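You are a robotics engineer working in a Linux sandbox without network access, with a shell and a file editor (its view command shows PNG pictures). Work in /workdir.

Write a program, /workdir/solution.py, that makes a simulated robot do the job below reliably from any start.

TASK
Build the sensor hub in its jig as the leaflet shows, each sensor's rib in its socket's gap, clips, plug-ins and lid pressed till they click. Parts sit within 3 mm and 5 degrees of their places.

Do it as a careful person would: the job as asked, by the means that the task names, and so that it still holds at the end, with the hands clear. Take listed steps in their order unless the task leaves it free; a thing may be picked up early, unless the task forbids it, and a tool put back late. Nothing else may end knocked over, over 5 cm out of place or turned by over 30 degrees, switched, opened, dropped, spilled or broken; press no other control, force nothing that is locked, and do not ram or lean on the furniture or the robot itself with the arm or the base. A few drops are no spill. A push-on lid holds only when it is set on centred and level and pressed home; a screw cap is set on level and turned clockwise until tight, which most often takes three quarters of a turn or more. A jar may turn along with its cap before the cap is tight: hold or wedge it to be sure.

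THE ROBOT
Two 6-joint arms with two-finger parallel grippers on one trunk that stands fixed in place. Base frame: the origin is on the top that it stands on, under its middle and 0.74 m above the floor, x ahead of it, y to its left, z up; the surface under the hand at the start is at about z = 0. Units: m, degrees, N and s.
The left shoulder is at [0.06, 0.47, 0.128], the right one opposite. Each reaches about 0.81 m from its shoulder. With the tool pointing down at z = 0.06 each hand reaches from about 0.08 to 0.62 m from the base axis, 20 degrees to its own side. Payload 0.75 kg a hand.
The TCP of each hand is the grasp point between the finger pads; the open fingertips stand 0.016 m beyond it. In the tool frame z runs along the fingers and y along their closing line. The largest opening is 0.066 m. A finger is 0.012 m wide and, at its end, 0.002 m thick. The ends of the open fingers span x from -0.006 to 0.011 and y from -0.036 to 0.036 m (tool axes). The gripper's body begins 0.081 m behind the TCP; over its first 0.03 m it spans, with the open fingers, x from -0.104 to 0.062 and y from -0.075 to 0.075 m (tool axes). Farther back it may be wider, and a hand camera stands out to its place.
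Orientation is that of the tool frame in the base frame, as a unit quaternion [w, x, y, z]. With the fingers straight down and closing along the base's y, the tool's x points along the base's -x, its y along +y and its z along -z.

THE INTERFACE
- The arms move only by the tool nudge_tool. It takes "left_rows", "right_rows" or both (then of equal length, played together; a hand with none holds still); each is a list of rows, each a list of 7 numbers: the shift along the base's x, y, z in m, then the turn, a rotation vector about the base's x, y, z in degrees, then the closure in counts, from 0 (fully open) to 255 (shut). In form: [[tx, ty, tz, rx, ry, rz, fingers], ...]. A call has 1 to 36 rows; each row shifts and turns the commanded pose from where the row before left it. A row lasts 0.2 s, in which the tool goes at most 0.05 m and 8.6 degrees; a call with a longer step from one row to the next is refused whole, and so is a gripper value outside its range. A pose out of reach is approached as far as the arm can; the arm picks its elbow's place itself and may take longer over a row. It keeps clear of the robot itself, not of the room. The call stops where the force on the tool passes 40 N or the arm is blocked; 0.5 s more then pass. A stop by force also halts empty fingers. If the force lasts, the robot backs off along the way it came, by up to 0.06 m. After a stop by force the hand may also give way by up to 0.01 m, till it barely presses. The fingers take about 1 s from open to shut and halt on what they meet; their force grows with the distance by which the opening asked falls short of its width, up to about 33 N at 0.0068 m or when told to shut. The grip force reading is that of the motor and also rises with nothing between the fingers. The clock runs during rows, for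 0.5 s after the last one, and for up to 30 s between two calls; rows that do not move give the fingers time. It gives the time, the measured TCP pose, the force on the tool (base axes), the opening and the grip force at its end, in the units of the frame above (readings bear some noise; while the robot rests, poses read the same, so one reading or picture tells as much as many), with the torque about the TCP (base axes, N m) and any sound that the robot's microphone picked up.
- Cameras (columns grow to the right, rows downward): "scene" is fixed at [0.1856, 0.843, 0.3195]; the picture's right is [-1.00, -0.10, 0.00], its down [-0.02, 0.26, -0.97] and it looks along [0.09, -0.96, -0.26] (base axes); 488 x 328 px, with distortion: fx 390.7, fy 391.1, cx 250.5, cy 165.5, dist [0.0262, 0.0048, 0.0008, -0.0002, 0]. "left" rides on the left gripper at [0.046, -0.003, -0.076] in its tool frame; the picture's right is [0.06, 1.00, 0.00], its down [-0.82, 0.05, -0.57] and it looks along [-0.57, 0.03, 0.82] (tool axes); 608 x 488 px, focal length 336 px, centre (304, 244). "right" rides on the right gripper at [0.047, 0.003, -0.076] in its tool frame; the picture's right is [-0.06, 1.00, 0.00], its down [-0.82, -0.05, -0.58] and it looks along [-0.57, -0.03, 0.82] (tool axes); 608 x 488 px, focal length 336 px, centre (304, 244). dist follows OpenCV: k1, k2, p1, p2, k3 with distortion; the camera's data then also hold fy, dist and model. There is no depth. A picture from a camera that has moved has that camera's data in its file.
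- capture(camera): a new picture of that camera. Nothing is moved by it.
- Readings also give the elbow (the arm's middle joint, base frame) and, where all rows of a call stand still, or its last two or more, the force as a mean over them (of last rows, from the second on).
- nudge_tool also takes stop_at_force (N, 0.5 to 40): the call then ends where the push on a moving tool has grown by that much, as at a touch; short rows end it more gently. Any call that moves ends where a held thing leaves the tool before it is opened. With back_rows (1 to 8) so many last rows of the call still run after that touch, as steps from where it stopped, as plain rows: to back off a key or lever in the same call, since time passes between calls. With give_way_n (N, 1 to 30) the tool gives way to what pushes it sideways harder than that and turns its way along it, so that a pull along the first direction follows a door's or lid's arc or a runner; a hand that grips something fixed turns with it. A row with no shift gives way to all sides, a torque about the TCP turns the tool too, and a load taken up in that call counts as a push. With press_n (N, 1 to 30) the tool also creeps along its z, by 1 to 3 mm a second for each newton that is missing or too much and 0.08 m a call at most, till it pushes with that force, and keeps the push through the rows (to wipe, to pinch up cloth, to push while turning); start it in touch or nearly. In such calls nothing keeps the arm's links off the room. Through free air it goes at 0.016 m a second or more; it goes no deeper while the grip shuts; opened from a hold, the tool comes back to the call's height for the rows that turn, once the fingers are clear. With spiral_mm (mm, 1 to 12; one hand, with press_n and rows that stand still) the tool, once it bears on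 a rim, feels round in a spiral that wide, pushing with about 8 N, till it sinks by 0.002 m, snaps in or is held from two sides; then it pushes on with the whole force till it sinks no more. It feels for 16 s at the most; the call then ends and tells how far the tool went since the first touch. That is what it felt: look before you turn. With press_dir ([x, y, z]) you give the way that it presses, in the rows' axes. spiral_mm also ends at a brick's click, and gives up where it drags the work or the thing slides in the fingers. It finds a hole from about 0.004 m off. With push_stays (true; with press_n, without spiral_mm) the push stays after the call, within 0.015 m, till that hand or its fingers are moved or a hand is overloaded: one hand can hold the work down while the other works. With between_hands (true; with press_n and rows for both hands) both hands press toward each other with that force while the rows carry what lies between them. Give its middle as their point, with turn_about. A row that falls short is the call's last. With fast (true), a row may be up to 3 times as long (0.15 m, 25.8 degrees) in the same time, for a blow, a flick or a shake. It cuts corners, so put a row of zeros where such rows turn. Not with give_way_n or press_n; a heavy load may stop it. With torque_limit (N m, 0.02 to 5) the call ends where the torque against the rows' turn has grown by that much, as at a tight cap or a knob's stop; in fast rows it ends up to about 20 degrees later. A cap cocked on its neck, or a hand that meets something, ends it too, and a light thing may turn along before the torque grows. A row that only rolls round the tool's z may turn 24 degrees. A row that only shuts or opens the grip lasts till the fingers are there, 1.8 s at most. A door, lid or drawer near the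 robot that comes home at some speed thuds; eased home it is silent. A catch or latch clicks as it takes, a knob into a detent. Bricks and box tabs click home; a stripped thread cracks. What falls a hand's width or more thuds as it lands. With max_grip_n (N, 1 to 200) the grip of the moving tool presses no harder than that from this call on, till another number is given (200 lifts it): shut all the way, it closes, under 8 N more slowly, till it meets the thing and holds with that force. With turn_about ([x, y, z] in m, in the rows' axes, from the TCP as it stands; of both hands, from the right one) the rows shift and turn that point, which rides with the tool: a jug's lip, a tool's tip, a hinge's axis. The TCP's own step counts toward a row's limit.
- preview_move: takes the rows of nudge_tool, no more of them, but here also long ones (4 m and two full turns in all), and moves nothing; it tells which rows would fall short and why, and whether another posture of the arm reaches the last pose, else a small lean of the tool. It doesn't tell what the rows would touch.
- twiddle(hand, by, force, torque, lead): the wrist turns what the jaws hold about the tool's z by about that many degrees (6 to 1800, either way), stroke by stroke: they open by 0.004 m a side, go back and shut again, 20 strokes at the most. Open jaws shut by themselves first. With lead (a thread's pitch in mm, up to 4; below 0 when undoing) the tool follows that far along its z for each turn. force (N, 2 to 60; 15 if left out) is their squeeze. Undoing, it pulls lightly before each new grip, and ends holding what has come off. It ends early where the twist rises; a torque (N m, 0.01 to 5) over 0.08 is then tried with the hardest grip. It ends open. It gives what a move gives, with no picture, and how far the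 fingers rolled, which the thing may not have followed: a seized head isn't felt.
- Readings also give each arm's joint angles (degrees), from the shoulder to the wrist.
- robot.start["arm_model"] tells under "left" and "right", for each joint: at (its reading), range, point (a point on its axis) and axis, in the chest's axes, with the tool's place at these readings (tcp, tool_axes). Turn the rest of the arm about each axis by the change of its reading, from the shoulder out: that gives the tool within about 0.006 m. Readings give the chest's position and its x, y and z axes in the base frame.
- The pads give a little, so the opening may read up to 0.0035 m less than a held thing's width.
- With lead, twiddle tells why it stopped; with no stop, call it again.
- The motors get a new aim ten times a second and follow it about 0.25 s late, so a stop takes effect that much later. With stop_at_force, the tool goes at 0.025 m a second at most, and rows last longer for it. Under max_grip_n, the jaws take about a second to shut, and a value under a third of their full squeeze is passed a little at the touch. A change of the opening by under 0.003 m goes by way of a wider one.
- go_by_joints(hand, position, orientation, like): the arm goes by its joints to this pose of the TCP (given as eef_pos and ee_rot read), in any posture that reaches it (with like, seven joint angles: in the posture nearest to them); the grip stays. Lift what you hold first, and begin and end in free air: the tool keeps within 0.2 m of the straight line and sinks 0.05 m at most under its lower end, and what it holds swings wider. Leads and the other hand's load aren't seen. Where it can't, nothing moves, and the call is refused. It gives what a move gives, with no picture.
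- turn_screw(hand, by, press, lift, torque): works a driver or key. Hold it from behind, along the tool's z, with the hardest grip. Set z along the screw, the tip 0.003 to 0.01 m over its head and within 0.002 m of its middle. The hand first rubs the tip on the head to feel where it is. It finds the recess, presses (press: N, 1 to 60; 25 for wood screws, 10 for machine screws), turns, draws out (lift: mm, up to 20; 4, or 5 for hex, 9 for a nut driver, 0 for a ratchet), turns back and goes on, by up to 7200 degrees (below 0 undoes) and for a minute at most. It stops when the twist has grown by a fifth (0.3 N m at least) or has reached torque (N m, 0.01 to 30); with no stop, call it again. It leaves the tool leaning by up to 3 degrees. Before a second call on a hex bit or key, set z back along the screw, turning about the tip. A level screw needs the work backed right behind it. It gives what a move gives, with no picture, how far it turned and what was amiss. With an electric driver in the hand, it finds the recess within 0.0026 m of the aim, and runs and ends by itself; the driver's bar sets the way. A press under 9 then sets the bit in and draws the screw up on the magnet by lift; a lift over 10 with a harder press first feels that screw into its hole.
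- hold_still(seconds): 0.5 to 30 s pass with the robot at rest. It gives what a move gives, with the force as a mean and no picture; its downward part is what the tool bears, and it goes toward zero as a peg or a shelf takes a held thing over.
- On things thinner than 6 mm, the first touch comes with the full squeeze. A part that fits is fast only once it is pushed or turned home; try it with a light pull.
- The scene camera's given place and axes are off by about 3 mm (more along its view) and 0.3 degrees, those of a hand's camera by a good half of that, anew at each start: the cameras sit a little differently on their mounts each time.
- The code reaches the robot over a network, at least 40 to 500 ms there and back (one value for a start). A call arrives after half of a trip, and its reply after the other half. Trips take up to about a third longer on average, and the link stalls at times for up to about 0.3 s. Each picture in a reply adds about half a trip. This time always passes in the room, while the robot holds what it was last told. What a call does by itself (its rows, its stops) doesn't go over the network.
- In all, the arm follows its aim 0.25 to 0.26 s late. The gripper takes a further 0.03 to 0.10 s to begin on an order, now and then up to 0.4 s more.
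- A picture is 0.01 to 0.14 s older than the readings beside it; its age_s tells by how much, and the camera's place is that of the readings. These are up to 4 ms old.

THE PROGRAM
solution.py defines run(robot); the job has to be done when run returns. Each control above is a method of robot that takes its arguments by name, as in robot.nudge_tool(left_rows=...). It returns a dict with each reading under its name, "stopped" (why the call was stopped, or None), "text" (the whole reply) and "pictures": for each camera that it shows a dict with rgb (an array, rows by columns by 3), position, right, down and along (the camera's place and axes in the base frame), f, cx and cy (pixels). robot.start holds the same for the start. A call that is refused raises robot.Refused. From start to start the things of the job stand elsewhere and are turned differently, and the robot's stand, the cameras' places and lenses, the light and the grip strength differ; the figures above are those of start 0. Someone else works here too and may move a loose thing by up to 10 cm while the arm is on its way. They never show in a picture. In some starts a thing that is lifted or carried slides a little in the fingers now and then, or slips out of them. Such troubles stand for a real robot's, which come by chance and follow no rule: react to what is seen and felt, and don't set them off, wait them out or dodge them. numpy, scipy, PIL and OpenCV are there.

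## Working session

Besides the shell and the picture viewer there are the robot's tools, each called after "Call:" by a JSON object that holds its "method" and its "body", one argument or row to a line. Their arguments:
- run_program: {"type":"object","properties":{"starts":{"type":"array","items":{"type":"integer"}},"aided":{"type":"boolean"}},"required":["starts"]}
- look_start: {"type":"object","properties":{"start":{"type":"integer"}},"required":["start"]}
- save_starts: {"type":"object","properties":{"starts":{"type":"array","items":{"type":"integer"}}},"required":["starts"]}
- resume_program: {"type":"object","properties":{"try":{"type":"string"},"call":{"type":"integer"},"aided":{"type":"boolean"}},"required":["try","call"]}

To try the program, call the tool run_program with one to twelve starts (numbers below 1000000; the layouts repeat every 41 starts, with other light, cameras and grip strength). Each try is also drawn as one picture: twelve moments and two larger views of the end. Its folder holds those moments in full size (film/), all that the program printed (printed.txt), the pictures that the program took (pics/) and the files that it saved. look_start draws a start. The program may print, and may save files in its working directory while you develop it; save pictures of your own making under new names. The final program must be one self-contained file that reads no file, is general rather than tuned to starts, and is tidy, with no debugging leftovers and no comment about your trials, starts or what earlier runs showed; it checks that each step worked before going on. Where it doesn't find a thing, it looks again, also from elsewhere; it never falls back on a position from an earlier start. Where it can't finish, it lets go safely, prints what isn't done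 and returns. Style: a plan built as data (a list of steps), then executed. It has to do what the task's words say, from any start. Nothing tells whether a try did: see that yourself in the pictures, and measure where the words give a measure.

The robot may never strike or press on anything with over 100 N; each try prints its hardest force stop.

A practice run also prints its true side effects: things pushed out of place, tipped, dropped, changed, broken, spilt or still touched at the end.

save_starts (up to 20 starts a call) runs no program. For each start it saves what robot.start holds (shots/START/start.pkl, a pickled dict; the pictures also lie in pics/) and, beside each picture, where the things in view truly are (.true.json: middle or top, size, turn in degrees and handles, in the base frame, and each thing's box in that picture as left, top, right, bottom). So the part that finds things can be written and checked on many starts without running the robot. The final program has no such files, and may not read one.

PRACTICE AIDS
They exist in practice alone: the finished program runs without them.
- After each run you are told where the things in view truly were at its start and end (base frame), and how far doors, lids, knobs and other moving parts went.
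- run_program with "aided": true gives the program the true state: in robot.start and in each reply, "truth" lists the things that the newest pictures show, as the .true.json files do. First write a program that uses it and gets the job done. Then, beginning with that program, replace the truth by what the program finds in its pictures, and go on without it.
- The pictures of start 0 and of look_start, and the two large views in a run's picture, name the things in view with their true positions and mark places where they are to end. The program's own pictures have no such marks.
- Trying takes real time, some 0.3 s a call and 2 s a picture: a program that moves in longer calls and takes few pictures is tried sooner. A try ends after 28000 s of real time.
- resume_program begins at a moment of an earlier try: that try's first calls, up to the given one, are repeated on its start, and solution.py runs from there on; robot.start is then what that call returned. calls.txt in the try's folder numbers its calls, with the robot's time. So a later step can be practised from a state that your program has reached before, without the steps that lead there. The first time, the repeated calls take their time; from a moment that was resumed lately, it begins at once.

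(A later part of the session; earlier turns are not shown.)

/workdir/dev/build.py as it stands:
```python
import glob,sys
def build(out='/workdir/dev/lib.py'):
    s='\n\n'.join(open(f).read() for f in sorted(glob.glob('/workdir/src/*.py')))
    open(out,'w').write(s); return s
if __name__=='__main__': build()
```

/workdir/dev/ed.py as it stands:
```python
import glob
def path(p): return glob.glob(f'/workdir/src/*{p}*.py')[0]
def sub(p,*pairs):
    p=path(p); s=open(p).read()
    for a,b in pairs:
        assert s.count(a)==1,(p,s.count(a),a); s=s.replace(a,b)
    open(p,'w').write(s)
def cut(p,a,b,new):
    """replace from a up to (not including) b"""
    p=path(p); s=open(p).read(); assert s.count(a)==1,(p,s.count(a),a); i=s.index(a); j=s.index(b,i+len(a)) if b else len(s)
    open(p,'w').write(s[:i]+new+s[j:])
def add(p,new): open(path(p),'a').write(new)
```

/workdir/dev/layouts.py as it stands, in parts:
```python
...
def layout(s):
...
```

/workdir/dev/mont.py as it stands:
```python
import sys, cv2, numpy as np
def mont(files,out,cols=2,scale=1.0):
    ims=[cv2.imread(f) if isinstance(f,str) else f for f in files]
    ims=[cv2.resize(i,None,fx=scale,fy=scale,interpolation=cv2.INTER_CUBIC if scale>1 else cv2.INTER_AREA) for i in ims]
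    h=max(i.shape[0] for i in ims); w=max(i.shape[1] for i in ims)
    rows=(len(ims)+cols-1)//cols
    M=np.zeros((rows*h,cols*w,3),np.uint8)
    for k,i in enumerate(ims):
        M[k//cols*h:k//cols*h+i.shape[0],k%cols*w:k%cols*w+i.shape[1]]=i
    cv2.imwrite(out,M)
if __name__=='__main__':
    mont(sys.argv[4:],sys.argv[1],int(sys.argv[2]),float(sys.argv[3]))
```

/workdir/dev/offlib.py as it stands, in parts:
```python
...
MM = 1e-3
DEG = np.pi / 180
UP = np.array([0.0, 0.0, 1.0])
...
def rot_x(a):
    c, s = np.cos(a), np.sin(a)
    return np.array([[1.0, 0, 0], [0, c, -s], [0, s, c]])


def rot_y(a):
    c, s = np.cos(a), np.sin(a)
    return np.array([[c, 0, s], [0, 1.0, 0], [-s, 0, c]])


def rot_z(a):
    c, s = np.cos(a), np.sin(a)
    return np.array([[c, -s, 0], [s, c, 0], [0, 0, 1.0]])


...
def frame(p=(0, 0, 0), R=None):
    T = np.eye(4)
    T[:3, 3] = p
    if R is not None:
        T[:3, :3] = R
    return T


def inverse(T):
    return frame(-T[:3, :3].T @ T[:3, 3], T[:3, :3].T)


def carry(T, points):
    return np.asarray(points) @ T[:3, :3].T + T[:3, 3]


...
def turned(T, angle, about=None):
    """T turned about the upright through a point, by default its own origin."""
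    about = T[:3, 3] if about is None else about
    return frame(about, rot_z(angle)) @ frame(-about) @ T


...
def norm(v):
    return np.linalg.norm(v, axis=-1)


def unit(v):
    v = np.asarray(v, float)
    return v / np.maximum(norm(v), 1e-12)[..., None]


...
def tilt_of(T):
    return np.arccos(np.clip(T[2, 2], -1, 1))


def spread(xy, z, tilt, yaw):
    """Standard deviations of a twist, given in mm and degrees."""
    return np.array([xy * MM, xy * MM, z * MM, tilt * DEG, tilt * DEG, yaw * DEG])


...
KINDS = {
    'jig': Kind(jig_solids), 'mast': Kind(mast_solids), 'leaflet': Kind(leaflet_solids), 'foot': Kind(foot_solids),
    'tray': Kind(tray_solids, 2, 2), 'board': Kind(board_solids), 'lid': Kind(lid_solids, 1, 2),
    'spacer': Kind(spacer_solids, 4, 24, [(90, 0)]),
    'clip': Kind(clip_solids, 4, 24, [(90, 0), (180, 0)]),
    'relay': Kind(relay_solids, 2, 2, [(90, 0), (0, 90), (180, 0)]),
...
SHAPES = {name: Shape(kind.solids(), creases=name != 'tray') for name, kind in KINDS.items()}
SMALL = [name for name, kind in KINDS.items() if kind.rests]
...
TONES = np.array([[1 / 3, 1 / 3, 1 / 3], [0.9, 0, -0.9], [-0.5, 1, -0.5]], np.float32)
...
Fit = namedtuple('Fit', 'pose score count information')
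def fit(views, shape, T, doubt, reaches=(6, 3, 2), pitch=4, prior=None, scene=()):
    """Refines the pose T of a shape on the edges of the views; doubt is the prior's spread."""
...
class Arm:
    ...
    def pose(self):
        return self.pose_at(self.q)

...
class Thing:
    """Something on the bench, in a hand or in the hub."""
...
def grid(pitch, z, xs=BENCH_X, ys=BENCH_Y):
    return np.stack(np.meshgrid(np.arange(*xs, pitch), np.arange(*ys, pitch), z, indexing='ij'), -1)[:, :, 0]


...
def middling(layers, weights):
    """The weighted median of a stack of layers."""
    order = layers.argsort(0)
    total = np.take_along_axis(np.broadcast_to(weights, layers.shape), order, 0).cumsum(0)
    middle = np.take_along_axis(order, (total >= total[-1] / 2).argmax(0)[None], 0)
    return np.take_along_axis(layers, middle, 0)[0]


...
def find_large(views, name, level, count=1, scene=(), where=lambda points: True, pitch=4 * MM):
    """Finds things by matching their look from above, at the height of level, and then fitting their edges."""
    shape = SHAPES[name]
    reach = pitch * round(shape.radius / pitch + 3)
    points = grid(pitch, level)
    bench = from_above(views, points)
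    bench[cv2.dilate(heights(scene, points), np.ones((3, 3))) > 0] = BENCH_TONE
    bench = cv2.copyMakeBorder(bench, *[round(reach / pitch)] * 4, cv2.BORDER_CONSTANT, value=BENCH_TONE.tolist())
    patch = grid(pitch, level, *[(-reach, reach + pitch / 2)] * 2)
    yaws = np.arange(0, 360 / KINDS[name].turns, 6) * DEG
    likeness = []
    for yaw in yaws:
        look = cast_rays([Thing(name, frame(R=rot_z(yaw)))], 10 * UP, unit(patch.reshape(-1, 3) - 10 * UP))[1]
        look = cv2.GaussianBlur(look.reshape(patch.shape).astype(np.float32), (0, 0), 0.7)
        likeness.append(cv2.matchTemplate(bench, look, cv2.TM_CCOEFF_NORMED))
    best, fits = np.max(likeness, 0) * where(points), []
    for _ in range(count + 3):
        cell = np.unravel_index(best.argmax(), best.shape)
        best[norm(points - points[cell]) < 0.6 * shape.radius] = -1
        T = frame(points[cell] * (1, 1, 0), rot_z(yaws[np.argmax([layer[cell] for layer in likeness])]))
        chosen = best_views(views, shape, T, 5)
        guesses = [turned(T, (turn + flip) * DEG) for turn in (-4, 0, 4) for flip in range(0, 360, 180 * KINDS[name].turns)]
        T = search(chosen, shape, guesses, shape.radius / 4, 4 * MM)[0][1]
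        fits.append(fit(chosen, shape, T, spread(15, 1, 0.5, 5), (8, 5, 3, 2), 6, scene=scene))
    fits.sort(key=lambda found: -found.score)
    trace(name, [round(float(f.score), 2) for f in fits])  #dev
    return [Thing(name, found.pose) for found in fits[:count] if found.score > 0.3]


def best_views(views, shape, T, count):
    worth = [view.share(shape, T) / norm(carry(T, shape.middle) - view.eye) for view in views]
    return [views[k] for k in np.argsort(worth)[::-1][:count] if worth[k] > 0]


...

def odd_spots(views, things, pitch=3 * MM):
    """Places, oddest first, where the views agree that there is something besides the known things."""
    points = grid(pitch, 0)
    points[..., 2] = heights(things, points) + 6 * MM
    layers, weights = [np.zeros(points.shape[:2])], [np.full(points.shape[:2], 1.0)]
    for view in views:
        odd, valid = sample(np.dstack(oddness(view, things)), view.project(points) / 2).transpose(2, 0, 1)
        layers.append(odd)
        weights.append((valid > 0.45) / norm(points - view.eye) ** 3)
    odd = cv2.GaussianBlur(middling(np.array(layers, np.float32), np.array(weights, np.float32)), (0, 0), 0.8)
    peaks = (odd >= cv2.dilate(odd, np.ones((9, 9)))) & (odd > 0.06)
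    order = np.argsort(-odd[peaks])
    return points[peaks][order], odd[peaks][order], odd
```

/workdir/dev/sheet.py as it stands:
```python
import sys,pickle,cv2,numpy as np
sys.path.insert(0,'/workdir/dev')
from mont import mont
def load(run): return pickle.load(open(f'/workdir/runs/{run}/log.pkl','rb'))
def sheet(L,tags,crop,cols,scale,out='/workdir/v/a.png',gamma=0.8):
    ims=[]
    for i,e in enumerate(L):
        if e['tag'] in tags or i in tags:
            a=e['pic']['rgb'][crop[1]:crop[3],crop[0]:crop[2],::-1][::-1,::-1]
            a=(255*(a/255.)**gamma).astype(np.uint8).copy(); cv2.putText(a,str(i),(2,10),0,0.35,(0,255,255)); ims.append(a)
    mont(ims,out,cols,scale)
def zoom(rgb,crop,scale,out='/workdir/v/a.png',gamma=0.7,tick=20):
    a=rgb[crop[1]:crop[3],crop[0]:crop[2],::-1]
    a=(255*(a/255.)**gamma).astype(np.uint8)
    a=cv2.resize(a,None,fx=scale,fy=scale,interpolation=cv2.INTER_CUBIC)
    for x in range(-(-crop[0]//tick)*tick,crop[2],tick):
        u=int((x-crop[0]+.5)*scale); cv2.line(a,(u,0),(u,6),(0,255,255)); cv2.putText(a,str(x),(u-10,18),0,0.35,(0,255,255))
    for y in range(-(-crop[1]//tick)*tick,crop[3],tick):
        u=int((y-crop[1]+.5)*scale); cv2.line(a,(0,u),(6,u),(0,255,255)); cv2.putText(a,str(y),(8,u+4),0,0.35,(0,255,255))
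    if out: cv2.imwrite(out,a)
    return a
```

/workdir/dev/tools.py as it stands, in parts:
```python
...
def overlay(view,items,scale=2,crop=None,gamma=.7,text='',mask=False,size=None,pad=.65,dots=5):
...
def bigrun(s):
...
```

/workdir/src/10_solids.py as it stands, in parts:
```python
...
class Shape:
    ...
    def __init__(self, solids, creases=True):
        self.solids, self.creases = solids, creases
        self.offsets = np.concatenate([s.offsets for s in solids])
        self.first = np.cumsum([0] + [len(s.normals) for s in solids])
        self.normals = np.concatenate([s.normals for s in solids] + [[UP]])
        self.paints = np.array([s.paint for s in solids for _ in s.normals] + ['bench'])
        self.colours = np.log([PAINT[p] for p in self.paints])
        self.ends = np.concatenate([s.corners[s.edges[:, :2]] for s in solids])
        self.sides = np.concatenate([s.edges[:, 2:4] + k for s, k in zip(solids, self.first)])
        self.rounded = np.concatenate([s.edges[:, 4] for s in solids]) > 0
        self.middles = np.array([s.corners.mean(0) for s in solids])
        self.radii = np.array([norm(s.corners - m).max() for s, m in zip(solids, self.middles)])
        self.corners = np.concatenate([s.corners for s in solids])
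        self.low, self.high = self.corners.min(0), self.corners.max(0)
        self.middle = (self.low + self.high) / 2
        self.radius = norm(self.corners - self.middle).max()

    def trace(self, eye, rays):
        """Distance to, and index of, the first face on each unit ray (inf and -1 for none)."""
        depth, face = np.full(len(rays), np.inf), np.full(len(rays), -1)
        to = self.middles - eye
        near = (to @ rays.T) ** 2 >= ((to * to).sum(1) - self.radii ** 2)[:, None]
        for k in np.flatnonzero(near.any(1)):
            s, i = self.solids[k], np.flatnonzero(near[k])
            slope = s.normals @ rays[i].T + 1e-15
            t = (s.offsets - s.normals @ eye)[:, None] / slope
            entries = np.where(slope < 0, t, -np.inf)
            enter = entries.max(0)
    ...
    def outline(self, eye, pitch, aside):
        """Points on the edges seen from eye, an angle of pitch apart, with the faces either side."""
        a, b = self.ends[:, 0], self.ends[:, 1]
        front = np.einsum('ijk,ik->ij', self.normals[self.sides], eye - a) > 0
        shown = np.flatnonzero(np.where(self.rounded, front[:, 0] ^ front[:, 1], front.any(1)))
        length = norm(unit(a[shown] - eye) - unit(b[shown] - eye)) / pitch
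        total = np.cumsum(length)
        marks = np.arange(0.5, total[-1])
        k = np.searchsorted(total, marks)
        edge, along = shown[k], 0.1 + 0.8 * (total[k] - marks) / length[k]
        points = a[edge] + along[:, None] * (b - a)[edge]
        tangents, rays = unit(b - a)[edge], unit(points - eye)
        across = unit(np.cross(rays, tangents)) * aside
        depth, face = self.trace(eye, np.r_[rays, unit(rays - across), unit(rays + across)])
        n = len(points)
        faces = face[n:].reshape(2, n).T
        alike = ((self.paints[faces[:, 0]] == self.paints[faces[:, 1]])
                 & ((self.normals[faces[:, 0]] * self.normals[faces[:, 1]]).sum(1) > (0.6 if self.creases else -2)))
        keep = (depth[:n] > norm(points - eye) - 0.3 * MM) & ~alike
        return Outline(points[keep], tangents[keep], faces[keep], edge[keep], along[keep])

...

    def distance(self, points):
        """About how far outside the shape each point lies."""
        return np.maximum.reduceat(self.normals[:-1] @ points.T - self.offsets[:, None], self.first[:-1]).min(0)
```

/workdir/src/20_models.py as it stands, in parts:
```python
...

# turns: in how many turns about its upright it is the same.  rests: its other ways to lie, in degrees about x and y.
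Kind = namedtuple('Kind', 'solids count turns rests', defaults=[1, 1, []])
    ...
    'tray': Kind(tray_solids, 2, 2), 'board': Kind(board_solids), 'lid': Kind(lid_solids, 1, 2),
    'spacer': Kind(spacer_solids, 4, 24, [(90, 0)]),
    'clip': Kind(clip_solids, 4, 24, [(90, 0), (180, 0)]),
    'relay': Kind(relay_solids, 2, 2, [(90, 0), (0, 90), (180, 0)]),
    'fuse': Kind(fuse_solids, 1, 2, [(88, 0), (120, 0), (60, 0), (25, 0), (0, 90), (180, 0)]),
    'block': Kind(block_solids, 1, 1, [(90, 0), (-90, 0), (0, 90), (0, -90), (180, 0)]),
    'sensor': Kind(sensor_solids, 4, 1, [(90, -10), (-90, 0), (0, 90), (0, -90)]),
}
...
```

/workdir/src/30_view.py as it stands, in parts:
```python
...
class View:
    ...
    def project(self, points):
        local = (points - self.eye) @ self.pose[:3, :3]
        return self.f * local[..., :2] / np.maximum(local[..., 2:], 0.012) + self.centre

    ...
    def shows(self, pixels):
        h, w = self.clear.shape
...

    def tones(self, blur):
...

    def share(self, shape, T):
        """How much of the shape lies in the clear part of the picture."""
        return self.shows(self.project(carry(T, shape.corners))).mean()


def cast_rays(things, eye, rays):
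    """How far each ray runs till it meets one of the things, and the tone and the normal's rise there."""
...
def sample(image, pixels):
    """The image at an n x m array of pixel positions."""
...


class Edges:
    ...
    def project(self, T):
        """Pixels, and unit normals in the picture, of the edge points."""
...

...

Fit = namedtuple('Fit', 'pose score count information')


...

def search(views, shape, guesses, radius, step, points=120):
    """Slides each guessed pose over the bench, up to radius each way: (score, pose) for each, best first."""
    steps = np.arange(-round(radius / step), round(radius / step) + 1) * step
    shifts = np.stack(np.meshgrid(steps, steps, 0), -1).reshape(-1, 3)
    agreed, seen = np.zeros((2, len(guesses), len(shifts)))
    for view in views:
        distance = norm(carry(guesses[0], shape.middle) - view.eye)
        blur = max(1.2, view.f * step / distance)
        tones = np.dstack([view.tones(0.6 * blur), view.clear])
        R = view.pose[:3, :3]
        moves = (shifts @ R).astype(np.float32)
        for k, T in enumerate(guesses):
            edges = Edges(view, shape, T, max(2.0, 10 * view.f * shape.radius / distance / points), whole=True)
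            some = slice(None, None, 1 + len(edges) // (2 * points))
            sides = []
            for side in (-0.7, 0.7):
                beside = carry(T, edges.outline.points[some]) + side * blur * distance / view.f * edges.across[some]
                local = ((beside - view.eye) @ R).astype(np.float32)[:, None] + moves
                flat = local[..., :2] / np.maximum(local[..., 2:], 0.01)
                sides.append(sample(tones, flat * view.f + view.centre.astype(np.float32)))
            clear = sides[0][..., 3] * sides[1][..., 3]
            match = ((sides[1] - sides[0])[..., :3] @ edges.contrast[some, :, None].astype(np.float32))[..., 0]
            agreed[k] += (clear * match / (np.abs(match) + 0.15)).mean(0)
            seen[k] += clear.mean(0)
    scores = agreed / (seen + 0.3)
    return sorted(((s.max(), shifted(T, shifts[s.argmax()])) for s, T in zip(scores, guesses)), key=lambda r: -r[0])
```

View /workdir/v/a.png

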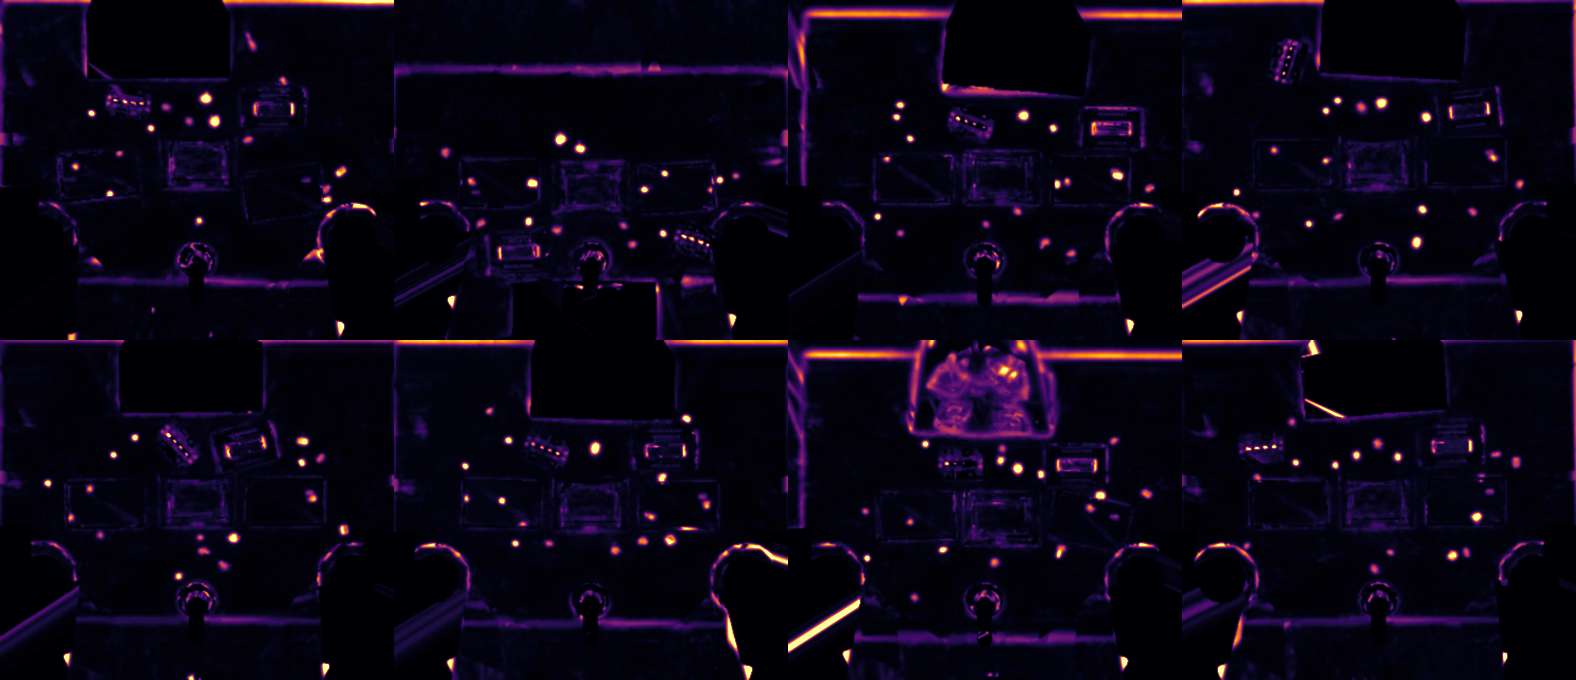

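```bash
cd /workdir/dev; python3 - <<'EOF'
from ed import *
sub('solids',("        self.radius = norm(self.corners - self.middle).max()\n","""        self.radius = norm(self.corners - self.middle).max()
        self.probes = self.along_edges(np.arange(len(self.ends)), norm(self.ends[:, 1] - self.ends[:, 0]), 80)[0]

    def along_edges(self, edges, lengths, count):
        \"\"\"That many points spread evenly over these edges: the points, their edges and how far along they lie.\"\"\"
        total = np.cumsum(lengths)
        marks = (np.arange(count) + 0.5) * lengths.sum() / max(count, 1)
        k = np.searchsorted(total, marks)
        along = 0.1 + 0.8 * (total[k] - marks) / lengths[k]
        a, b = self.ends[edges[k], 0], self.ends[edges[k], 1]
        return a + along[:, None] * (b - a), edges[k], along
"""))
cut('solids',"        total = np.cumsum(length)\n","        tangents, rays","        points, edge, along = self.along_edges(shown, length, int(length.sum()))\n")
sub('view',("carry(T, shape.corners))).mean()","carry(T, shape.probes))).mean()"))
cut('find',"        chosen = best_views(views, shape, T, 5)","    fits.sort",'''        chosen = best_views(views, shape, T, 8)
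        flips = range(0, 360, 180 * KINDS[name].turns)
        guesses = [turned(T, (turn + flip) * DEG) for turn in range(-12, 13, 4) for flip in flips]
        T = search(chosen, shape, guesses, shape.radius / 3, shape.radius / 24)[0][1]
        T = search(chosen, shape, [turned(T, turn * DEG) for turn in range(-3, 4)], shape.radius / 10, 3 * MM)[0][1]
        fits.append(fit(chosen, shape, T, spread(15, 0.5, 0.1, 5), (8, 5, 3, 2), 6, scene=scene))
''')
sub('find',("range(count + 3)","range(count + 2)"))
cut('find',"    odd = cv2.GaussianBlur(middling(",None,'''    odd = cv2.GaussianBlur(middling(np.array(layers, np.float32), np.array(weights, np.float32)), (0, 0), 1.2)
    xx, yy, xy = (cv2.Sobel(odd, -1, *order) for order in ((2, 0), (0, 2), (1, 1)))
    roundness = -(xx + yy) / 2 - np.hypot((xx - yy) / 2, xy)
    peaks = (roundness >= cv2.dilate(roundness, np.ones((7, 7)))) & (roundness > 0.012) & (odd > 0.04)
    order = np.argsort(-roundness[peaks])
    return points[peaks][order] - 6 * MM * UP, roundness[peaks][order]


def resting(shape, R, place):
    """The pose of a shape that is turned by R and lies on the point place."""
    corners = shape.corners @ R.T
    middle = (corners.min(0) + corners.max(0)) / 2
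    return frame(place - np.r_[middle[:2], corners[:, 2].min()], R)


def rest_poses(name, place, rests):
    """The poses in which a part may lie at a place."""
    poses = []
    for about_x, about_y in rests:
        R = rot_y(about_y * DEG) @ rot_x(about_x * DEG)
        yaws = np.arange(0, 360 / (KINDS[name].turns if abs(R[2, 2]) > 0.99 else 1), 15) * DEG
        poses += [resting(SHAPES[name], rot_z(yaw) @ R, place) for yaw in yaws]
    return poses


def identify(views, name, place, rests, scene, radius=10 * MM):
    """The best fit of one kind of part near a place."""
    shape = SHAPES[name]
    guesses = rest_poses(name, place, rests)
    starts = search(views, shape, guesses, radius, 1.5 * MM, 50)[:3]
    fits = [fit(views, shape, T, spread(4, 1, 1 if abs(T[2, 2]) > 0.99 else 6, 10), (4, 2, 1.5), 2.5, scene=scene)
            for _, T in starts]
    return max(fits, key=lambda found: found.score), starts[0][0]


def views_of(views, place, things, count):
    """The nearest views that have a clear sight of a place."""
    probes = place + np.array([(0, 0, 12), (9, 0, 6), (-9, 0, 6), (0, 9, 6), (0, -9, 6)]) * MM
    worth = []
    for view in views:
        shown = view.shows(view.project(probes))
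        if shown.any():
            shown &= cast_rays(things, view.eye, unit(probes - view.eye))[0] > norm(probes - view.eye) - 15 * MM
        worth.append(shown.mean() ** 3 / norm(place - view.eye))
    return [views[k] for k in np.argsort(worth)[::-1][:count] if worth[k] > 0.2]
''')
EOF
rm ../v/big*.pkl; cat > t.py <<'EOF'
from tools import *
from layouts import layout
devlog.QUIET=True
for s in map(int,sys.argv[1:]):
    arms,views,things=bigrun(s); t=time.time(); L=layout(s%41)
    P,S=odd_spots(views,things); print(len(P))
    for p,r in zip(P,S):
        if p[2]>.015 or any(x.distance(p[None],np.zeros(1),.02)<.008 for x in things if x.name in('foot','mast','board','lid')): continue
        vs=views_of(views,p,things,3)
        tr=min(L,key=lambda x:norm(x['centre'][:2]-p[:2])); tr=tr['name'].split()[-1] if norm(tr['centre'][:2]-p[:2])<.02 else '-'
        R=[identify(vs,n,p,[(0,0)] if n!='fuse' else [(88,0)],things) for n in SMALL]
        print((p/MM).round().astype(int),f'{r:.2f} {tr:7}',len(vs),' '.join(f'{n[:2]} {f.score*100:2.0f}/{c*100:2.0f}' for n,(f,c) in zip(SMALL,R)))
    print(time.time()-t)
EOF
python3 t.py 35
```

```text
35 tray[250.5 205.2   0.3  91.4   0.1] tray[ 234.5 -314.    -0.2   77.9    0.1] leaflet[591.4   8.7   3.9 -91.4   0.2]
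153
[ 732 -191    0] 0.29 -       1 sp 19/ 6 cl 37/17 re 57/32 fu 47/17 bl 47/27 se 34/20
[123 352   0] 0.29 clip    3 sp 73/55 cl 89/67 re 24/ 7 fu 38/30 bl 31/15 se 36/30
[465 178   0] 0.26 clip    3 sp 73/57 cl 82/68 re 22/19 fu 30/29 bl 23/15 se 34/27
[738 208   0] 0.24 -       2 sp 18/ 8 cl 46/13 re 58/24 fu 40/16 bl 57/32 se 38/22
[-183 -425    0] 0.23 -       1 sp 28/12 cl 37/14 re 43/33 fu 53/17 bl 39/37 se 30/18
[-159  421    0] 0.20 -       2 sp 22/ 6 cl 17/ 6 re 26/14 fu 33/11 bl 37/16 se 33/10
[150 127   0] 0.18 clip    3 sp 75/50 cl 86/67 re 18/12 fu 33/32 bl 26/15 se 30/28
[417 -47   0] 0.18 clip    3 sp 81/57 cl 84/66 re 21/ 9 fu 39/26 bl 25/16 se 36/28
[ 372 -170    0] 0.17 fuse    3 sp 31/26 cl 31/32 re 29/ 9 fu 91/38 bl 28/10 se 37/26
[-150  589    0] 0.17 -       0 sp  0/ 0 cl  0/ 0 re  0/ 0 fu  0/ 0 bl  0/ 0 se  0/ 0
[ 309 -353    0] 0.14 relay   3 sp 30/ 8 cl 31/17 re 90/58 fu 29/11 bl 42/17 se 34/16
[ 393 -107    0] 0.14 relay   3 sp 12/10 cl 33/14 re 87/57 fu 30/ 9 bl 42/21 se 17/ 8
[231 223   4] 0.13 spacer  3 sp 82/53 cl 36/ 8 re 27/14 fu 17/15 bl  8/ 7 se 28/27
[ 309 -338    0] 0.12 relay   3 sp 25/ 8 cl 40/20 re 95/62 fu 47/13 bl 45/23 se 39/18
[-225  -17    0] 0.11 -       3 sp  8/ 5 cl 11/ 6 re 11/ 4 fu 11/ 6 bl 12/ 5 se 10/ 5
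[ 132 -221    0] 0.11 sensor  3 sp 32/25 cl 35/30 re 20/13 fu 35/27 bl 28/14 se 22/19
[-21 382   0] 0.11 -       1 sp  9/ 7 cl  2/-8 re 52/15 fu 11/ 3 bl 59/14 se 29/17
[264 361   0] 0.10 -       3 sp 89/51 cl 90/33 re 25/14 fu 35/16 bl 24/13 se 36/19
[ 276 -314    4] 0.10 sensor  3 sp 47/27 cl 50/21 re 30/16 fu 37/16 bl 43/18 se 80/49
[117 -26   0] 0.09 sensor  3 sp 54/29 cl 50/30 re 29/12 fu 43/20 bl 33/13 se 82/51
[ 480 -389    0] 0.08 -       3 sp 47/34 cl 49/22 re 27/18 fu 36/19 bl 39/14 se 81/48
[  9 211   0] 0.08 spacer  3 sp 89/56 cl 89/36 re 29/16 fu 34/17 bl 31/16 se 38/24
[453 -53   0] 0.08 spacer  3 sp 90/51 cl 90/35 re 25/12 fu 35/17 bl 27/14 se 32/19
[-228  -38    0] 0.08 -       3 sp 12/ 5 cl 13/ 4 re  9/ 8 fu 12/ 6 bl  9/12 se 15/ 8
[ 321 -479    0] 0.07 block   3 sp 45/20 cl 48/27 re 49/19 fu 40/12 bl 85/46 se 35/19
[ 309 -491    0] 0.07 block   3 sp 45/21 cl 48/26 re 51/19 fu 46/12 bl 85/48 se 35/20
[222  34  13] 0.06 -       3 sp 20/ 7 cl 17/10 re 23/17 fu 24/12 bl 26/19 se 15/10
[312  61   0] 0.06 -       3 sp 33/17 cl 28/10 re 20/11 fu 46/12 bl 20/11 se 20/12
[ 357 -368    0] 0.05 -       1 sp 21/ 6 cl 17/ 4 re 35/12 fu 38/ 9 bl 43/16 se 23/14
[285  37  11] 0.05 -       3 sp 23/17 cl 32/22 re 32/22 fu 39/25 bl 34/22 se 28/17
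[ 249 -395    4] 0.05 -       3 sp 32/10 cl 31/ 7 re 26/ 9 fu 30/11 bl 29/10 se 22/12
[219 550   0] 0.04 -       2 sp 34/ 7 cl 19/ 9 re 30/10 fu 27/16 bl 38/12 se 32/11
[ 156 -236    0] 0.04 sensor  3 sp 40/26 cl 53/24 re 32/15 fu 42/13 bl 28/ 9 se 42/21
[ 249 -380    4] 0.04 -       3 sp 30/ 7 cl 22/ 8 re 28/ 9 fu 30/10 bl 29/10 se 23/11
[315  49   8] 0.04 -       3 sp 28/16 cl 27/19 re 20/17 fu 30/20 bl 27/18 se 33/13
[207  10  14] 0.03 -       3 sp 11/12 cl 12/21 re 17/ 9 fu 13/16 bl 31/16 se 20/13
[306  94  10] 0.03 -       3 sp 14/15 cl 16/15 re 15/13 fu 29/18 bl 23/13 se 12/11
[303  10   8] 0.03 -       3 sp 19/14 cl 27/23 re 22/17 fu 47/23 bl 23/17 se 30/16
[537 229   0] 0.03 -       2 sp 33/ 3 cl 61/19 re 32/20 fu 36/16 bl 59/26 se 33/23
[288 -29  14] 0.03 -       3 sp 16/12 cl 19/12 re 20/11 fu 33/11 bl 21/14 se 19/10
[-108  -26    0] 0.03 -       3 sp  4/ 2 cl  6/-0 re  6/ 1 fu 11/ 3 bl  7/ 2 se  6/ 4
[645 589   0] 0.03 -       3 sp  9/ 3 cl 19/ 4 re 26/ 7 fu 15/ 5 bl 19/ 9 se 20/ 8
[411 553   0] 0.03 -       3 sp 19/10 cl 18/12 re 17/ 9 fu 28/14 bl 19/11 se 17/ 9
[492 550   0] 0.03 -       3 sp 18/ 9 cl 23/14 re 22/11 fu 26/17 bl 25/14 se 27/12
[303  34  11] 0.03 -       3 sp 29/11 cl 31/24 re 30/22 fu 45/25 bl 34/18 se 24/15
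[273  43   8] 0.03 -       3 sp 31/12 cl 31/20 re 31/20 fu 32/17 bl 30/16 se 26/15
[171 -38   8] 0.03 -       3 sp 18/ 9 cl 25/10 re 18/ 8 fu 32/14 bl 29/10 se 21/11
[285  64   0] 0.02 -       3 sp 21/ 6 cl 22/ 8 re 18/10 fu 25/ 9 bl 17/ 9 se 18/14
[ 180 -134   11] 0.02 -       3 sp 27/15 cl 45/18 re 34/17 fu 39/20 bl 43/20 se 27/18
[ 300 -134   11] 0.02 -       3 sp 24/16 cl 25/18 re 21/12 fu 36/24 bl 26/18 se 20/15
[522 226   0] 0.02 -       3 sp  0/15 cl 52/15 re 38/17 fu 48/18 bl 54/16 se 37/23
[ 306 -116   11] 0.02 -       3 sp 15/16 cl 30/21 re 27/18 fu 39/24 bl 37/20 se 23/15
[-117 -158    0] 0.02 -       3 sp 15/ 9 cl 12/ 9 re 12/ 6 fu 14/12 bl 15/ 7 se 11/ 8
[696 214   0] 0.02 -       0 sp  0/ 0 cl  0/ 0 re  0/ 0 fu  0/ 0 bl  0/ 0 se  0/ 0
[204 -89  14] 0.02 -       3 sp 13/11 cl 23/14 re 24/14 fu 23/14 bl 31/14 se 26/15
[285  25  14] 0.02 -       3 sp 24/ 7 cl 26/14 re 24/17 fu 42/18 bl 28/19 se 23/17
[270  91   8] 0.02 -       3 sp 10/11 cl 18/11 re 15/12 fu 21/13 bl 15/11 se 16/11
[ 387 -368    0] 0.02 -       2 sp 13/ 5 cl  7/ 1 re 19/ 7 fu 24/ 9 bl 18/10 se 15/ 8
[-123  -35    0] 0.02 -       3 sp 15/11 cl 13/10 re 10/ 5 fu 22/11 bl 14/ 7 se 14/ 7
[324 -35   0] 0.02 -       3 sp 22/10 cl 17/ 5 re 12/ 9 fu 44/10 bl 24/ 9 se 19/13
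[186 -56   8] 0.02 -       3 sp 42/15 cl 35/14 re 29/14 fu 51/20 bl 36/20 se 24/13
[177 271   0] 0.02 -       3 sp 22/11 cl 20/11 re 24/22 fu 30/16 bl 20/22 se 27/18
[   6 -344    0] 0.02 -       3 sp  3/ 1 cl  1/ 1 re 10/ 3 fu  3/ 3 bl  8/ 3 se 12/ 6
[-114  388    0] 0.02 -       2 sp 26/15 cl 30/14 re 33/12 fu 26/18 bl 27/14 se 38/21
[ 159 -107    0] 0.02 -       3 sp 23/11 cl 13/ 5 re 16/11 fu 14/11 bl 21/13 se 20/10
[ 288 -122   14] 0.02 -       3 sp 13/17 cl 27/19 re 19/14 fu 35/24 bl 25/17 se 24/13
[177  58   8] 0.02 -       3 sp 24/13 cl 23/11 re 13/ 7 fu 26/15 bl 23/12 se 21/12
[672 553   0] 0.02 -       3 sp 26/11 cl 30/12 re 26/11 fu 28/13 bl 25/14 se 30/10
[156 -53   0] 0.02 -       3 sp 27/ 5 cl  7/ 4 re  9/ 6 fu 14/10 bl 18/ 6 se 14/ 5
[177 289   0] 0.02 -       3 sp 18/ 5 cl 23/11 re 22/16 fu 18/16 bl 33/16 se 33/13
[249  28  14] 0.02 -       3 sp 17/ 7 cl 25/10 re 18/12 fu 25/12 bl 35/13 se 21/10
[378 544   0] 0.02 -       3 sp 15/ 8 cl 18/12 re 16/10 fu 19/13 bl 19/10 se 22/ 8
[-111   28    0] 0.02 -       3 sp  5/ 2 cl 10/ 4 re  6/ 3 fu 16/ 8 bl 11/ 3 se  9/ 6
[-123  -68    0] 0.02 -       3 sp 16/12 cl 17/12 re 14/ 8 fu 23/15 bl 15/10 se 15/10
[732 589   0] 0.02 -       3 sp 21/ 4 cl 33/ 8 re 28/14 fu 29/10 bl 36/16 se 30/12
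[-117 -386    0] 0.02 -       2 sp 10/ 8 cl 15/ 8 re 13/ 7 fu 20/11 bl 17/ 7 se 14/ 9
[-123  121    0] 0.02 -       3 sp 20/14 cl 17/15 re 16/ 8 fu 20/13 bl 16/10 se 16/ 9
[729 226   0] 0.02 -       3 sp 30/11 cl 36/19 re 36/21 fu 37/17 bl 48/26 se 28/18
[183  16  11] 0.02 -       3 sp 12/ 9 cl 20/19 re 33/18 fu 38/22 bl 40/26 se 32/18
[159 -89   0] 0.02 -       3 sp 18/ 8 cl  8/ 4 re 15/10 fu 29/10 bl 14/11 se 17/ 9
[174 235   0] 0.02 -       3 sp 22/ 9 cl 27/ 9 re 23/14 fu 14/13 bl 24/17 se 24/ 8
[-120   49    0] 0.02 -       3 sp 12/10 cl 14/10 re 10/ 4 fu 22/12 bl 15/ 8 se 14/ 8
[  6 334   0] 0.01 -       3 sp  5/ 2 cl  1/ 1 re  5/ 3 fu  5/ 3 bl  6/ 4 se  7/ 3
[324  34   0] 0.01 -       3 sp 26/17 cl 24/ 5 re 20/12 fu 23/12 bl 29/12 se 29/19
[183  -5   8] 0.01 -       3 sp  6/ 7 cl 19/ 5 re 27/11 fu 24/11 bl 25/17 se 15/10
[183  37  11] 0.01 -       3 sp 23/14 cl 23/20 re 26/22 fu 41/22 bl 31/24 se 24/18
[ 162 -155    0] 0.01 -       3 sp 32/12 cl 31/ 8 re 20/17 fu 22/ 9 bl 28/19 se 21/11
[-120 -191    0] 0.01 -       3 sp 19/ 9 cl 16/12 re 12/ 9 fu 20/16 bl 16/10 se 13/ 7
[-108 -266    0] 0.01 -       2 sp  7/ 1 cl  6/ 1 re  7/ 4 fu 21/10 bl 19/ 6 se 11/ 6
[-105 -197    0] 0.01 -       3 sp 13/ 0 cl  4/ 2 re  5/ 2 fu 17/ 2 bl  8/ 2 se  7/ 5
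49.470523834228516
```

```bash
cd /workdir/dev; python3 - <<'EOF'
from ed import *
sub('view',("Fit = namedtuple('Fit', 'pose score count information')\n",'''class Fit(namedtuple('Fit', 'pose score count information')):
    """score is the share of the count of edge points that the pictures bear out."""

    @property
    def merit(self):
        return self.count * (self.score - 0.45)
'''))
cut('find',"    order = np.argsort(-roundness[peaks])","def resting",'''    return points[peaks][np.argsort(-roundness[peaks])] - 6 * MM * UP


''')
sub('find',("def odd_spots(views, things, pitch=3 * MM):","def odd_spots(views, things, least, pitch=3 * MM):"),("roundness > 0.012","roundness > least"))
cut('find',"def identify","def views_of",'''def painted(views, place, name):
    """The area near a place that has the main colour of that kind of part, in the view that shows most."""
    paint = (TONES @ SHAPES[name].colours[0])[1:]
    points = grid(MM, 8 * MM, *[(-0.012, 0.0125)] * 2) + place
    areas = [0]
    for view in views:
        pixels = view.project(points)
        hue = (np.log(sample(view.smooth, pixels)) @ TONES.T - view.arm.cast)[..., 1:]
        like = (unit(hue) @ unit(paint) > 0.92) & (norm(hue) > 0.45 * norm(paint)) if norm(paint) > 0.2 else norm(hue) < 0.17
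        areas.append((like & view.shows(pixels)).sum())
    return max(areas) * MM ** 2


def identify(views, name, place, scene, radius=10 * MM, enough=0.8):
    """The best fit of one kind of part lying somehow near a place; a score of enough ends the search."""
    shape, fits = SHAPES[name], []
    for rest in KINDS[name].rests:
        for _, T in search(views, shape, rest_poses(name, place, rest), radius, 1.5 * MM, 50)[:2]:
            doubt = spread(4, 1, 1 if abs(T[2, 2]) > 0.99 else 6, 10)
            fits.append(fit(views, shape, T, doubt, (5, 3, 2), 2.5, scene=scene))
        best = max(fits, key=lambda found: found.merit)
        if best.score > enough:
            break
    return best


''')
cut('find',"def rest_poses","def painted",'''def rest_poses(name, place, rest, step=15):
    """The poses of a part that lies in one way at a place, however it is turned."""
    R = rot_y(rest[1] * DEG) @ rot_x(rest[0] * DEG)
    yaws = np.arange(0, 360 / (KINDS[name].turns if abs(R[2, 2]) > 0.99 else 1), step) * DEG
    return [resting(SHAPES[name], rot_z(yaw) @ R, place) for yaw in yaws]


''')
add('find','''

def find_small(views, things, where, least=0.015, most=45):
    """The small parts, with their scores, that the views show besides the known things at places that pass where."""
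    finds = []
    for place in list(filter(where, odd_spots(views, things, least)))[:most]:
        scene = things + [thing for thing, _ in finds]
        if any(thing.distance(place + 4 * MM * UP) < 4 * MM for thing in scene if thing.name in SMALL):
            continue
        chosen = views_of(views, place, scene, 3)
        fits = {name: identify(chosen, name, place, scene) for name in SMALL if painted(chosen, place, name) > 25 * MM ** 2}
        if 'clip' in fits and 'spacer' in fits and norm(fits['clip'].pose[:2, 3] - fits['spacer'].pose[:2, 3]) < 8 * MM:
            del fits['spacer']
        name = max(fits, key=lambda n: fits[n].merit, default=None)
        trace('  spot', (place / MM).round(), len(chosen), {n: round(float(f.score), 2) for n, f in fits.items()})  #dev
        if name and fits[name].score > 0.55 and fits[name].count > 15:
            thing = Thing(name, fits[name].pose)
            if all(other.distance(thing.middle) > 2 * MM for other in scene if other.name in SMALL):
                finds.append((thing, fits[name].score))
    return finds
''')
sub('models',("rests: its other ways to lie","rests: the ways in which it may lie"),("[(90, 0)]),","[(0, 0), (90, 0)]),"),("[(90, 0), (180, 0)]","[(0, 0), (90, 0), (180, 0)]"),("[(90, 0), (0, 90), (180","[(0, 0), (90, 0), (0, 90), (180"),("(25, 0), (0, 90)","(25, 0), (0, 0), (0, 90)"),("[(90, 0), (-90","[(0, 0), (90, 0), (-90"),("[(90, -10)","[(0, 0), (90, -10)"))
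cut('bench',"    def distance","        near =",'''    def distance(self, points, room=0.0, limit=0.05):
        """The least distance, up to the limit, to any of these points with that much room round each."""
        local = carry(inverse(self.pose), np.atleast_2d(points))
        room = np.broadcast_to(room, len(local))
''')
EOF
cat > t.py <<'EOF'
from tools import *
from layouts import layout
devlog.QUIET=True; ims=[]
for s in map(int,sys.argv[1:]):
    arms,views,things=bigrun(s); t=time.time()
    ok=lambda p:p[2]<.006 and -.07<p[0]<.7 and abs(p[1])<.56 and all(x.distance(p)>.004 for x in things if x.name!='tray')
    F=find_small(views,things,ok)
    print(s,round(time.time()-t),' | '.join(n+' '+' '.join(f'{sc*100:.0f}'+('' if x.pose[2,2]>.99 else f'@{tilt_of(x.pose)/DEG:.0f}') for x,sc in sorted(F,key=lambda f:-f[1]) if x.name==n) for n in SMALL))
    pickle.dump([(x.name,x.pose,sc) for x,sc in F],open(f'../v/small{s}.pkl','wb'))
EOF
python3 t.py 41 5 9 19 > /tmp/o1 & python3 t.py 27 29 35 38; wait; cat /tmp/o1
```

```text
27 tray[ 292.7 -267.1    0.2   89.8    0.1] tray[283.7 275.3   0.   91.2   0. ] leaflet[660.   17.4   3.  -89.8   0.2]
27 23 spacer 86@91 79 75 74 56@91 | clip 86 86 84 80 | relay 95 88 | fuse 83@68 | block 80 | sensor 84 82 78 77 65
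29 tray[286.9 267.6   0.3  88.3   0.1] tray[ 280.6 -263.9   -0.1   89.7    0.1] leaflet[639.5 -35.5   2.6 -91.4   0.2]
29 24 spacer 87 86 83 79 65@89 61@86 56@86 | clip 91 90 90 83 | relay 87 87@93 | fuse 86@89 | block 83 | sensor 83 78 76 73 66 56@99
35 27 spacer 91 90 89 83 | clip 89 86 84 83 | relay 90 87 | fuse 74@67 | block 79 | sensor 85@93 82 80 80 72@87 63@85 61 55@86
38 tray[287.5 269.4   0.2  90.7   0.1] tray[ 294.3 -261.7    0.1   90.7    0.1] leaflet[654.4  14.2   3.7 -85.7   0.3]
38 25 spacer 88 83 81 80 66@97 | clip 86 84 80 80 | relay 96 | fuse 80 | block 79 | sensor 83 81 80 79
41 tray[ 200.2 -261.1   -0.3   98.1    0. ] tray[254.2 294.7   0.2  96.1   0. ] leaflet[643.  116.    2.7 -89.3   0.2]
41 26 spacer 92 92 86 73 70 61 | clip 89 80 | relay 89 83 | fuse 77@87 | block 79 | sensor 83 83 80 79 56@95
5 tray[227.3 274.8  -0.   89.4   0.1] tray[ 214.8 -254.6   -0.2   94.     0. ] leaflet[-166.7   19.4    0.4   90.4    0. ]
5 28 spacer 91 90 86 71 57 | clip 92 92 88 | relay 91 69 | fuse 87@90 | block 84 | sensor 84 76 75 68
9 tray[240.7 212.1  -0.   89.7   0. ] tray[ 237.2 -318.3    0.1   89.6    0.1] leaflet[593.  -90.3   4.  -91.    0.2]
9 28 spacer 92 80 77@91 67 | clip 85 81 80 79 | relay 89 | fuse 65@67 | block 80 | sensor 85 84 84 78 77@93 62@84 55@88
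19 tray[ 292.4 -262.2    0.1   90.7    0.1] tray[282.8 254.2   0.   90.2   0. ] leaflet[647.9 -40.6   3.2 -93.1   0.2]
19 21 spacer 92 90 66 66 | clip 86 84 83 80 | relay 93 81 | fuse 88@88 | block 84 | sensor 80 79 77 68
```

```bash
cd /workdir/dev; python3 - <<'EOF'
from ed import *
sub('view',("radius, step, points=120):","radius, step, points=120, scene=()):"),("/ points), whole=True)","/ points), scene, whole=True)"),
("            some = slice(None, None, 1 + len(edges)","            if not len(edges):\n                continue\n            some = slice(None, None, 1 + len(edges)"))
cut('find',"def identify","def views_of",'''def identify(views, name, place, scene, radius=12 * MM, enough=0.8):
    """The best fit of one kind of part lying somehow near a place; a score of enough ends the search."""
    shape, fits = SHAPES[name], []
    scene = [thing for thing in scene if thing.distance(place) < 0.04]
    ground = [thing for thing in scene if thing.name == 'tray']
    for rest in KINDS[name].rests:
        starts = []
        for _, T in search(views, shape, rest_poses(name, place, rest), radius, 1.5 * MM, 50, ground):
            if len(starts) < 3 and all(T[:3, 0] @ other[:3, 0] < 0.8 for other in starts):
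                starts.append(T)
        doubt = spread(4, 1, 1 if abs(starts[0][2, 2]) > 0.99 else 6, 10)
        fits += [fit(views, shape, T, doubt, (5, 3, 2), 2.5, scene=scene) for T in starts]
        best = max(fits, key=lambda found: found.merit)
        if best.score > enough:
            break
    return best


''')
cut('find',"        hue = (np.log","        areas.append",'''        tones = np.log(sample(view.smooth, pixels)) @ TONES.T - view.arm.cast
        hue = tones[..., 1:]
        if norm(paint) > 0.2:
            like = (unit(hue) @ unit(paint) > 0.92) & (norm(hue) > 0.45 * norm(paint))
        else:
            like = (norm(hue) < 0.17) & (tones[..., 0] > BENCH_TONE[0] - 0.6)
''')
EOF
cat >> t.py <<'EOF'
    for x,sc in F:
        if sc<.72 or x.name=='fuse':
            v=views_of(views,x.middle*(1,1,0),things,1)[0]; ims.append(overlay(v,[(x.name,x.pose)],crop='auto',size=150,pad=1,text=f'{s} {x.name} {sc:.2f}'))
mont(ims,f'../v/m{sys.argv[1]}.png',12)
EOF
python3 t.py 41 5 9 19 > /tmp/o1 & python3 t.py 27 29 35 38; wait; cat /tmp/o1; python3 mont.py ../v/a.png 1 1 ../v/m41.png ../v/m27.png
```

```text
27 22 spacer 86@91 79 75 74 | clip 86 86 84 80 | relay 95 88 | fuse 57@88 | block 80 | sensor 84 82 77 77 64
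29 25 spacer 87 86 82 79 65@89 | clip 91 90 90 83 | relay 87 87@93 | fuse 86@89 | block 83 | sensor 83 78 76 73 68 64 63 62
35 26 spacer 91 90 89 83 58@98 | clip 89 86 84 83 | relay 90 88 | fuse 74@67 | block 79 | sensor 85@93 82 81 80 69@90 63@87
41 24 spacer 92 92 86 73 70 61 | clip 89 80 | relay 89 83 | fuse 76@87 | block 79 | sensor 83 83 80 79
5 32 spacer 91 90 86 71 56 | clip 92 92 88 | relay 90 69 | fuse 87@90 | block 84 | sensor 84 76 75 68
9 23 spacer 92 80 77@92 67 | clip 85 81 80 79 | relay 93 89 | fuse 94@88 | block 80 | sensor 85 84 84 78 65@87 55@88Traceback (most recent call last):
  File "/workdir/dev/t.py", line 12, in <module>
    v=views_of(views,x.middle*(1,1,0),things,1)[0]; ims.append(overlay(v,[(x.name,x.pose)],crop='auto',size=150,pad=1,text=f'{s} {x.name} {sc:.2f}'))
      ~~~~~~~~~~~~~~~~~~~~~~~~~~~~~~~~~~~~~~~~~^^^
IndexError: list index out of range
Traceback (most recent call last):
  File "/workdir/dev/t.py", line 12, in <module>
    v=views_of(views,x.middle*(1,1,0),things,1)[0]; ims.append(overlay(v,[(x.name,x.pose)],crop='auto',size=150,pad=1,text=f'{s} {x.name} {sc:.2f}'))
      ~~~~~~~~~~~~~~~~~~~~~~~~~~~~~~~~~~~~~~~~~^^^
IndexError: list index out of range
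[ WARN:0@0.008] global loadsave.cpp:275 findDecoder imread_('../v/m41.png'): can't open/read file: check file path/integrity
[ WARN:0@0.008] global loadsave.cpp:275 findDecoder imread_('../v/m27.png'): can't open/read file: check file path/integrity
Traceback (most recent call last):
  File "/workdir/dev/mont.py", line 12, in <module>
    mont(sys.argv[4:],sys.argv[1],int(sys.argv[2]),float(sys.argv[3]))
    ~~~~^^^^^^^^^^^^^^^^^^^^^^^^^^^^^^^^^^^^^^^^^^^^^^^^^^^^^^^^^^^^^^
  File "/workdir/dev/mont.py", line 4, in mont
    ims=[cv2.resize(i,None,fx=scale,fy=scale,interpolation=cv2.INTER_CUBIC if scale>1 else cv2.INTER_AREA) for i in ims]
         ~~~~~~~~~~^^^^^^^^^^^^^^^^^^^^^^^^^^^^^^^^^^^^^^^^^^^^^^^^^^^^^^^^^^^^^^^^^^^^^^^^^^^^^^^^^^^^^^^
cv2.error: OpenCV(4.12.0) /io/opencv/modules/imgproc/src/resize.cpp:4208: error: (-215:Assertion failed) !ssize.empty() in function 'resize'
```

View /workdir/v/a.png

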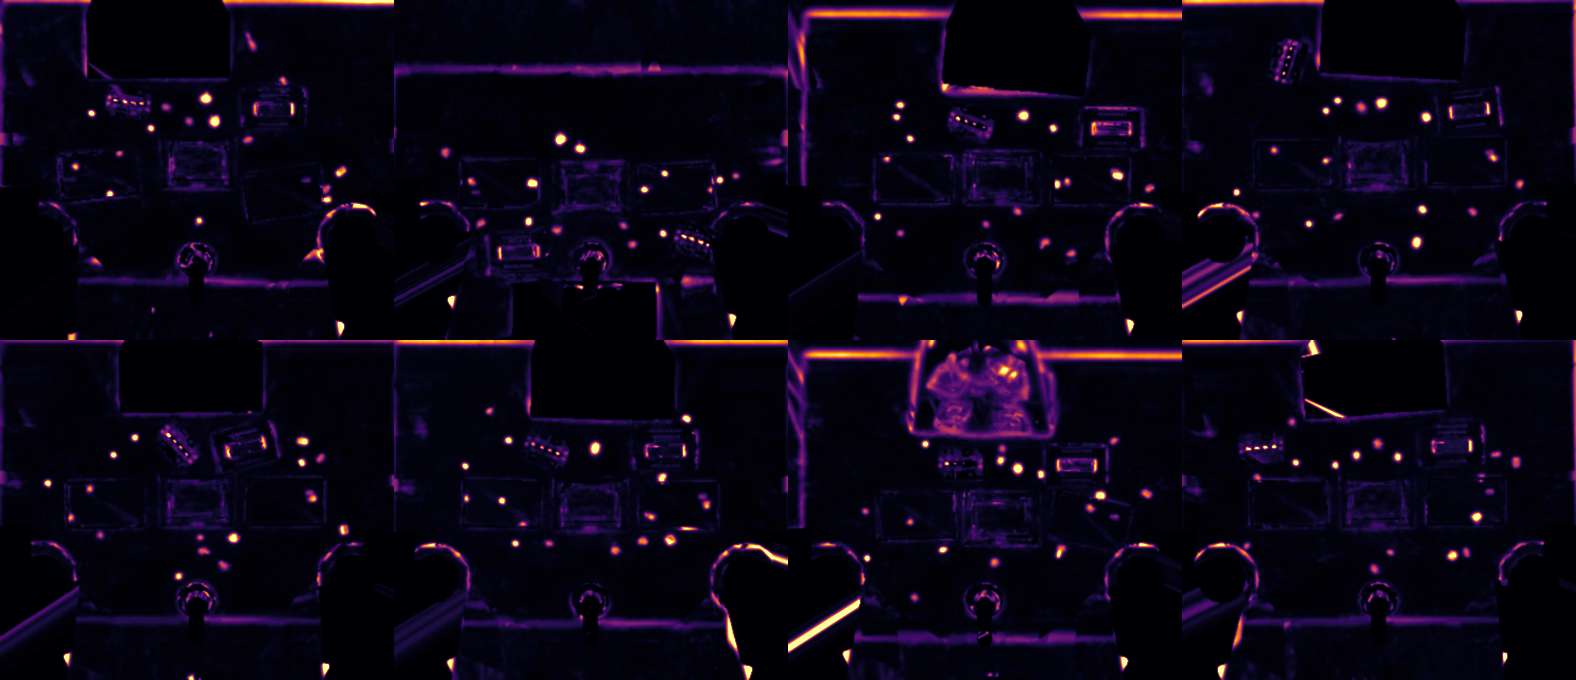

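```bash
cd /workdir/dev; cat > t2.py <<'EOF'
from tools import *
ims=[]
for s in (41,5,9,19,27,29,35,38):
    arms,views,things=bigrun(s)
    for n,T,sc in pickle.load(open(f'../v/small{s}.pkl','rb')):
        if sc<.74 or n=='fuse':
            x=Thing(n,T); v=(views_of(views,x.middle*(1,1,0),things,1) or best_views(views,x.shape,T,1))[0]; ims.append(overlay(v,[(n,T)],crop='auto',size=150,pad=1,text=f'{s} {n} {sc:.2f}'))
mont(ims,f'../v/a.png',12)
EOF
python3 t2.py; head -9 t.py > t1.py
```

```text
(no output)
```

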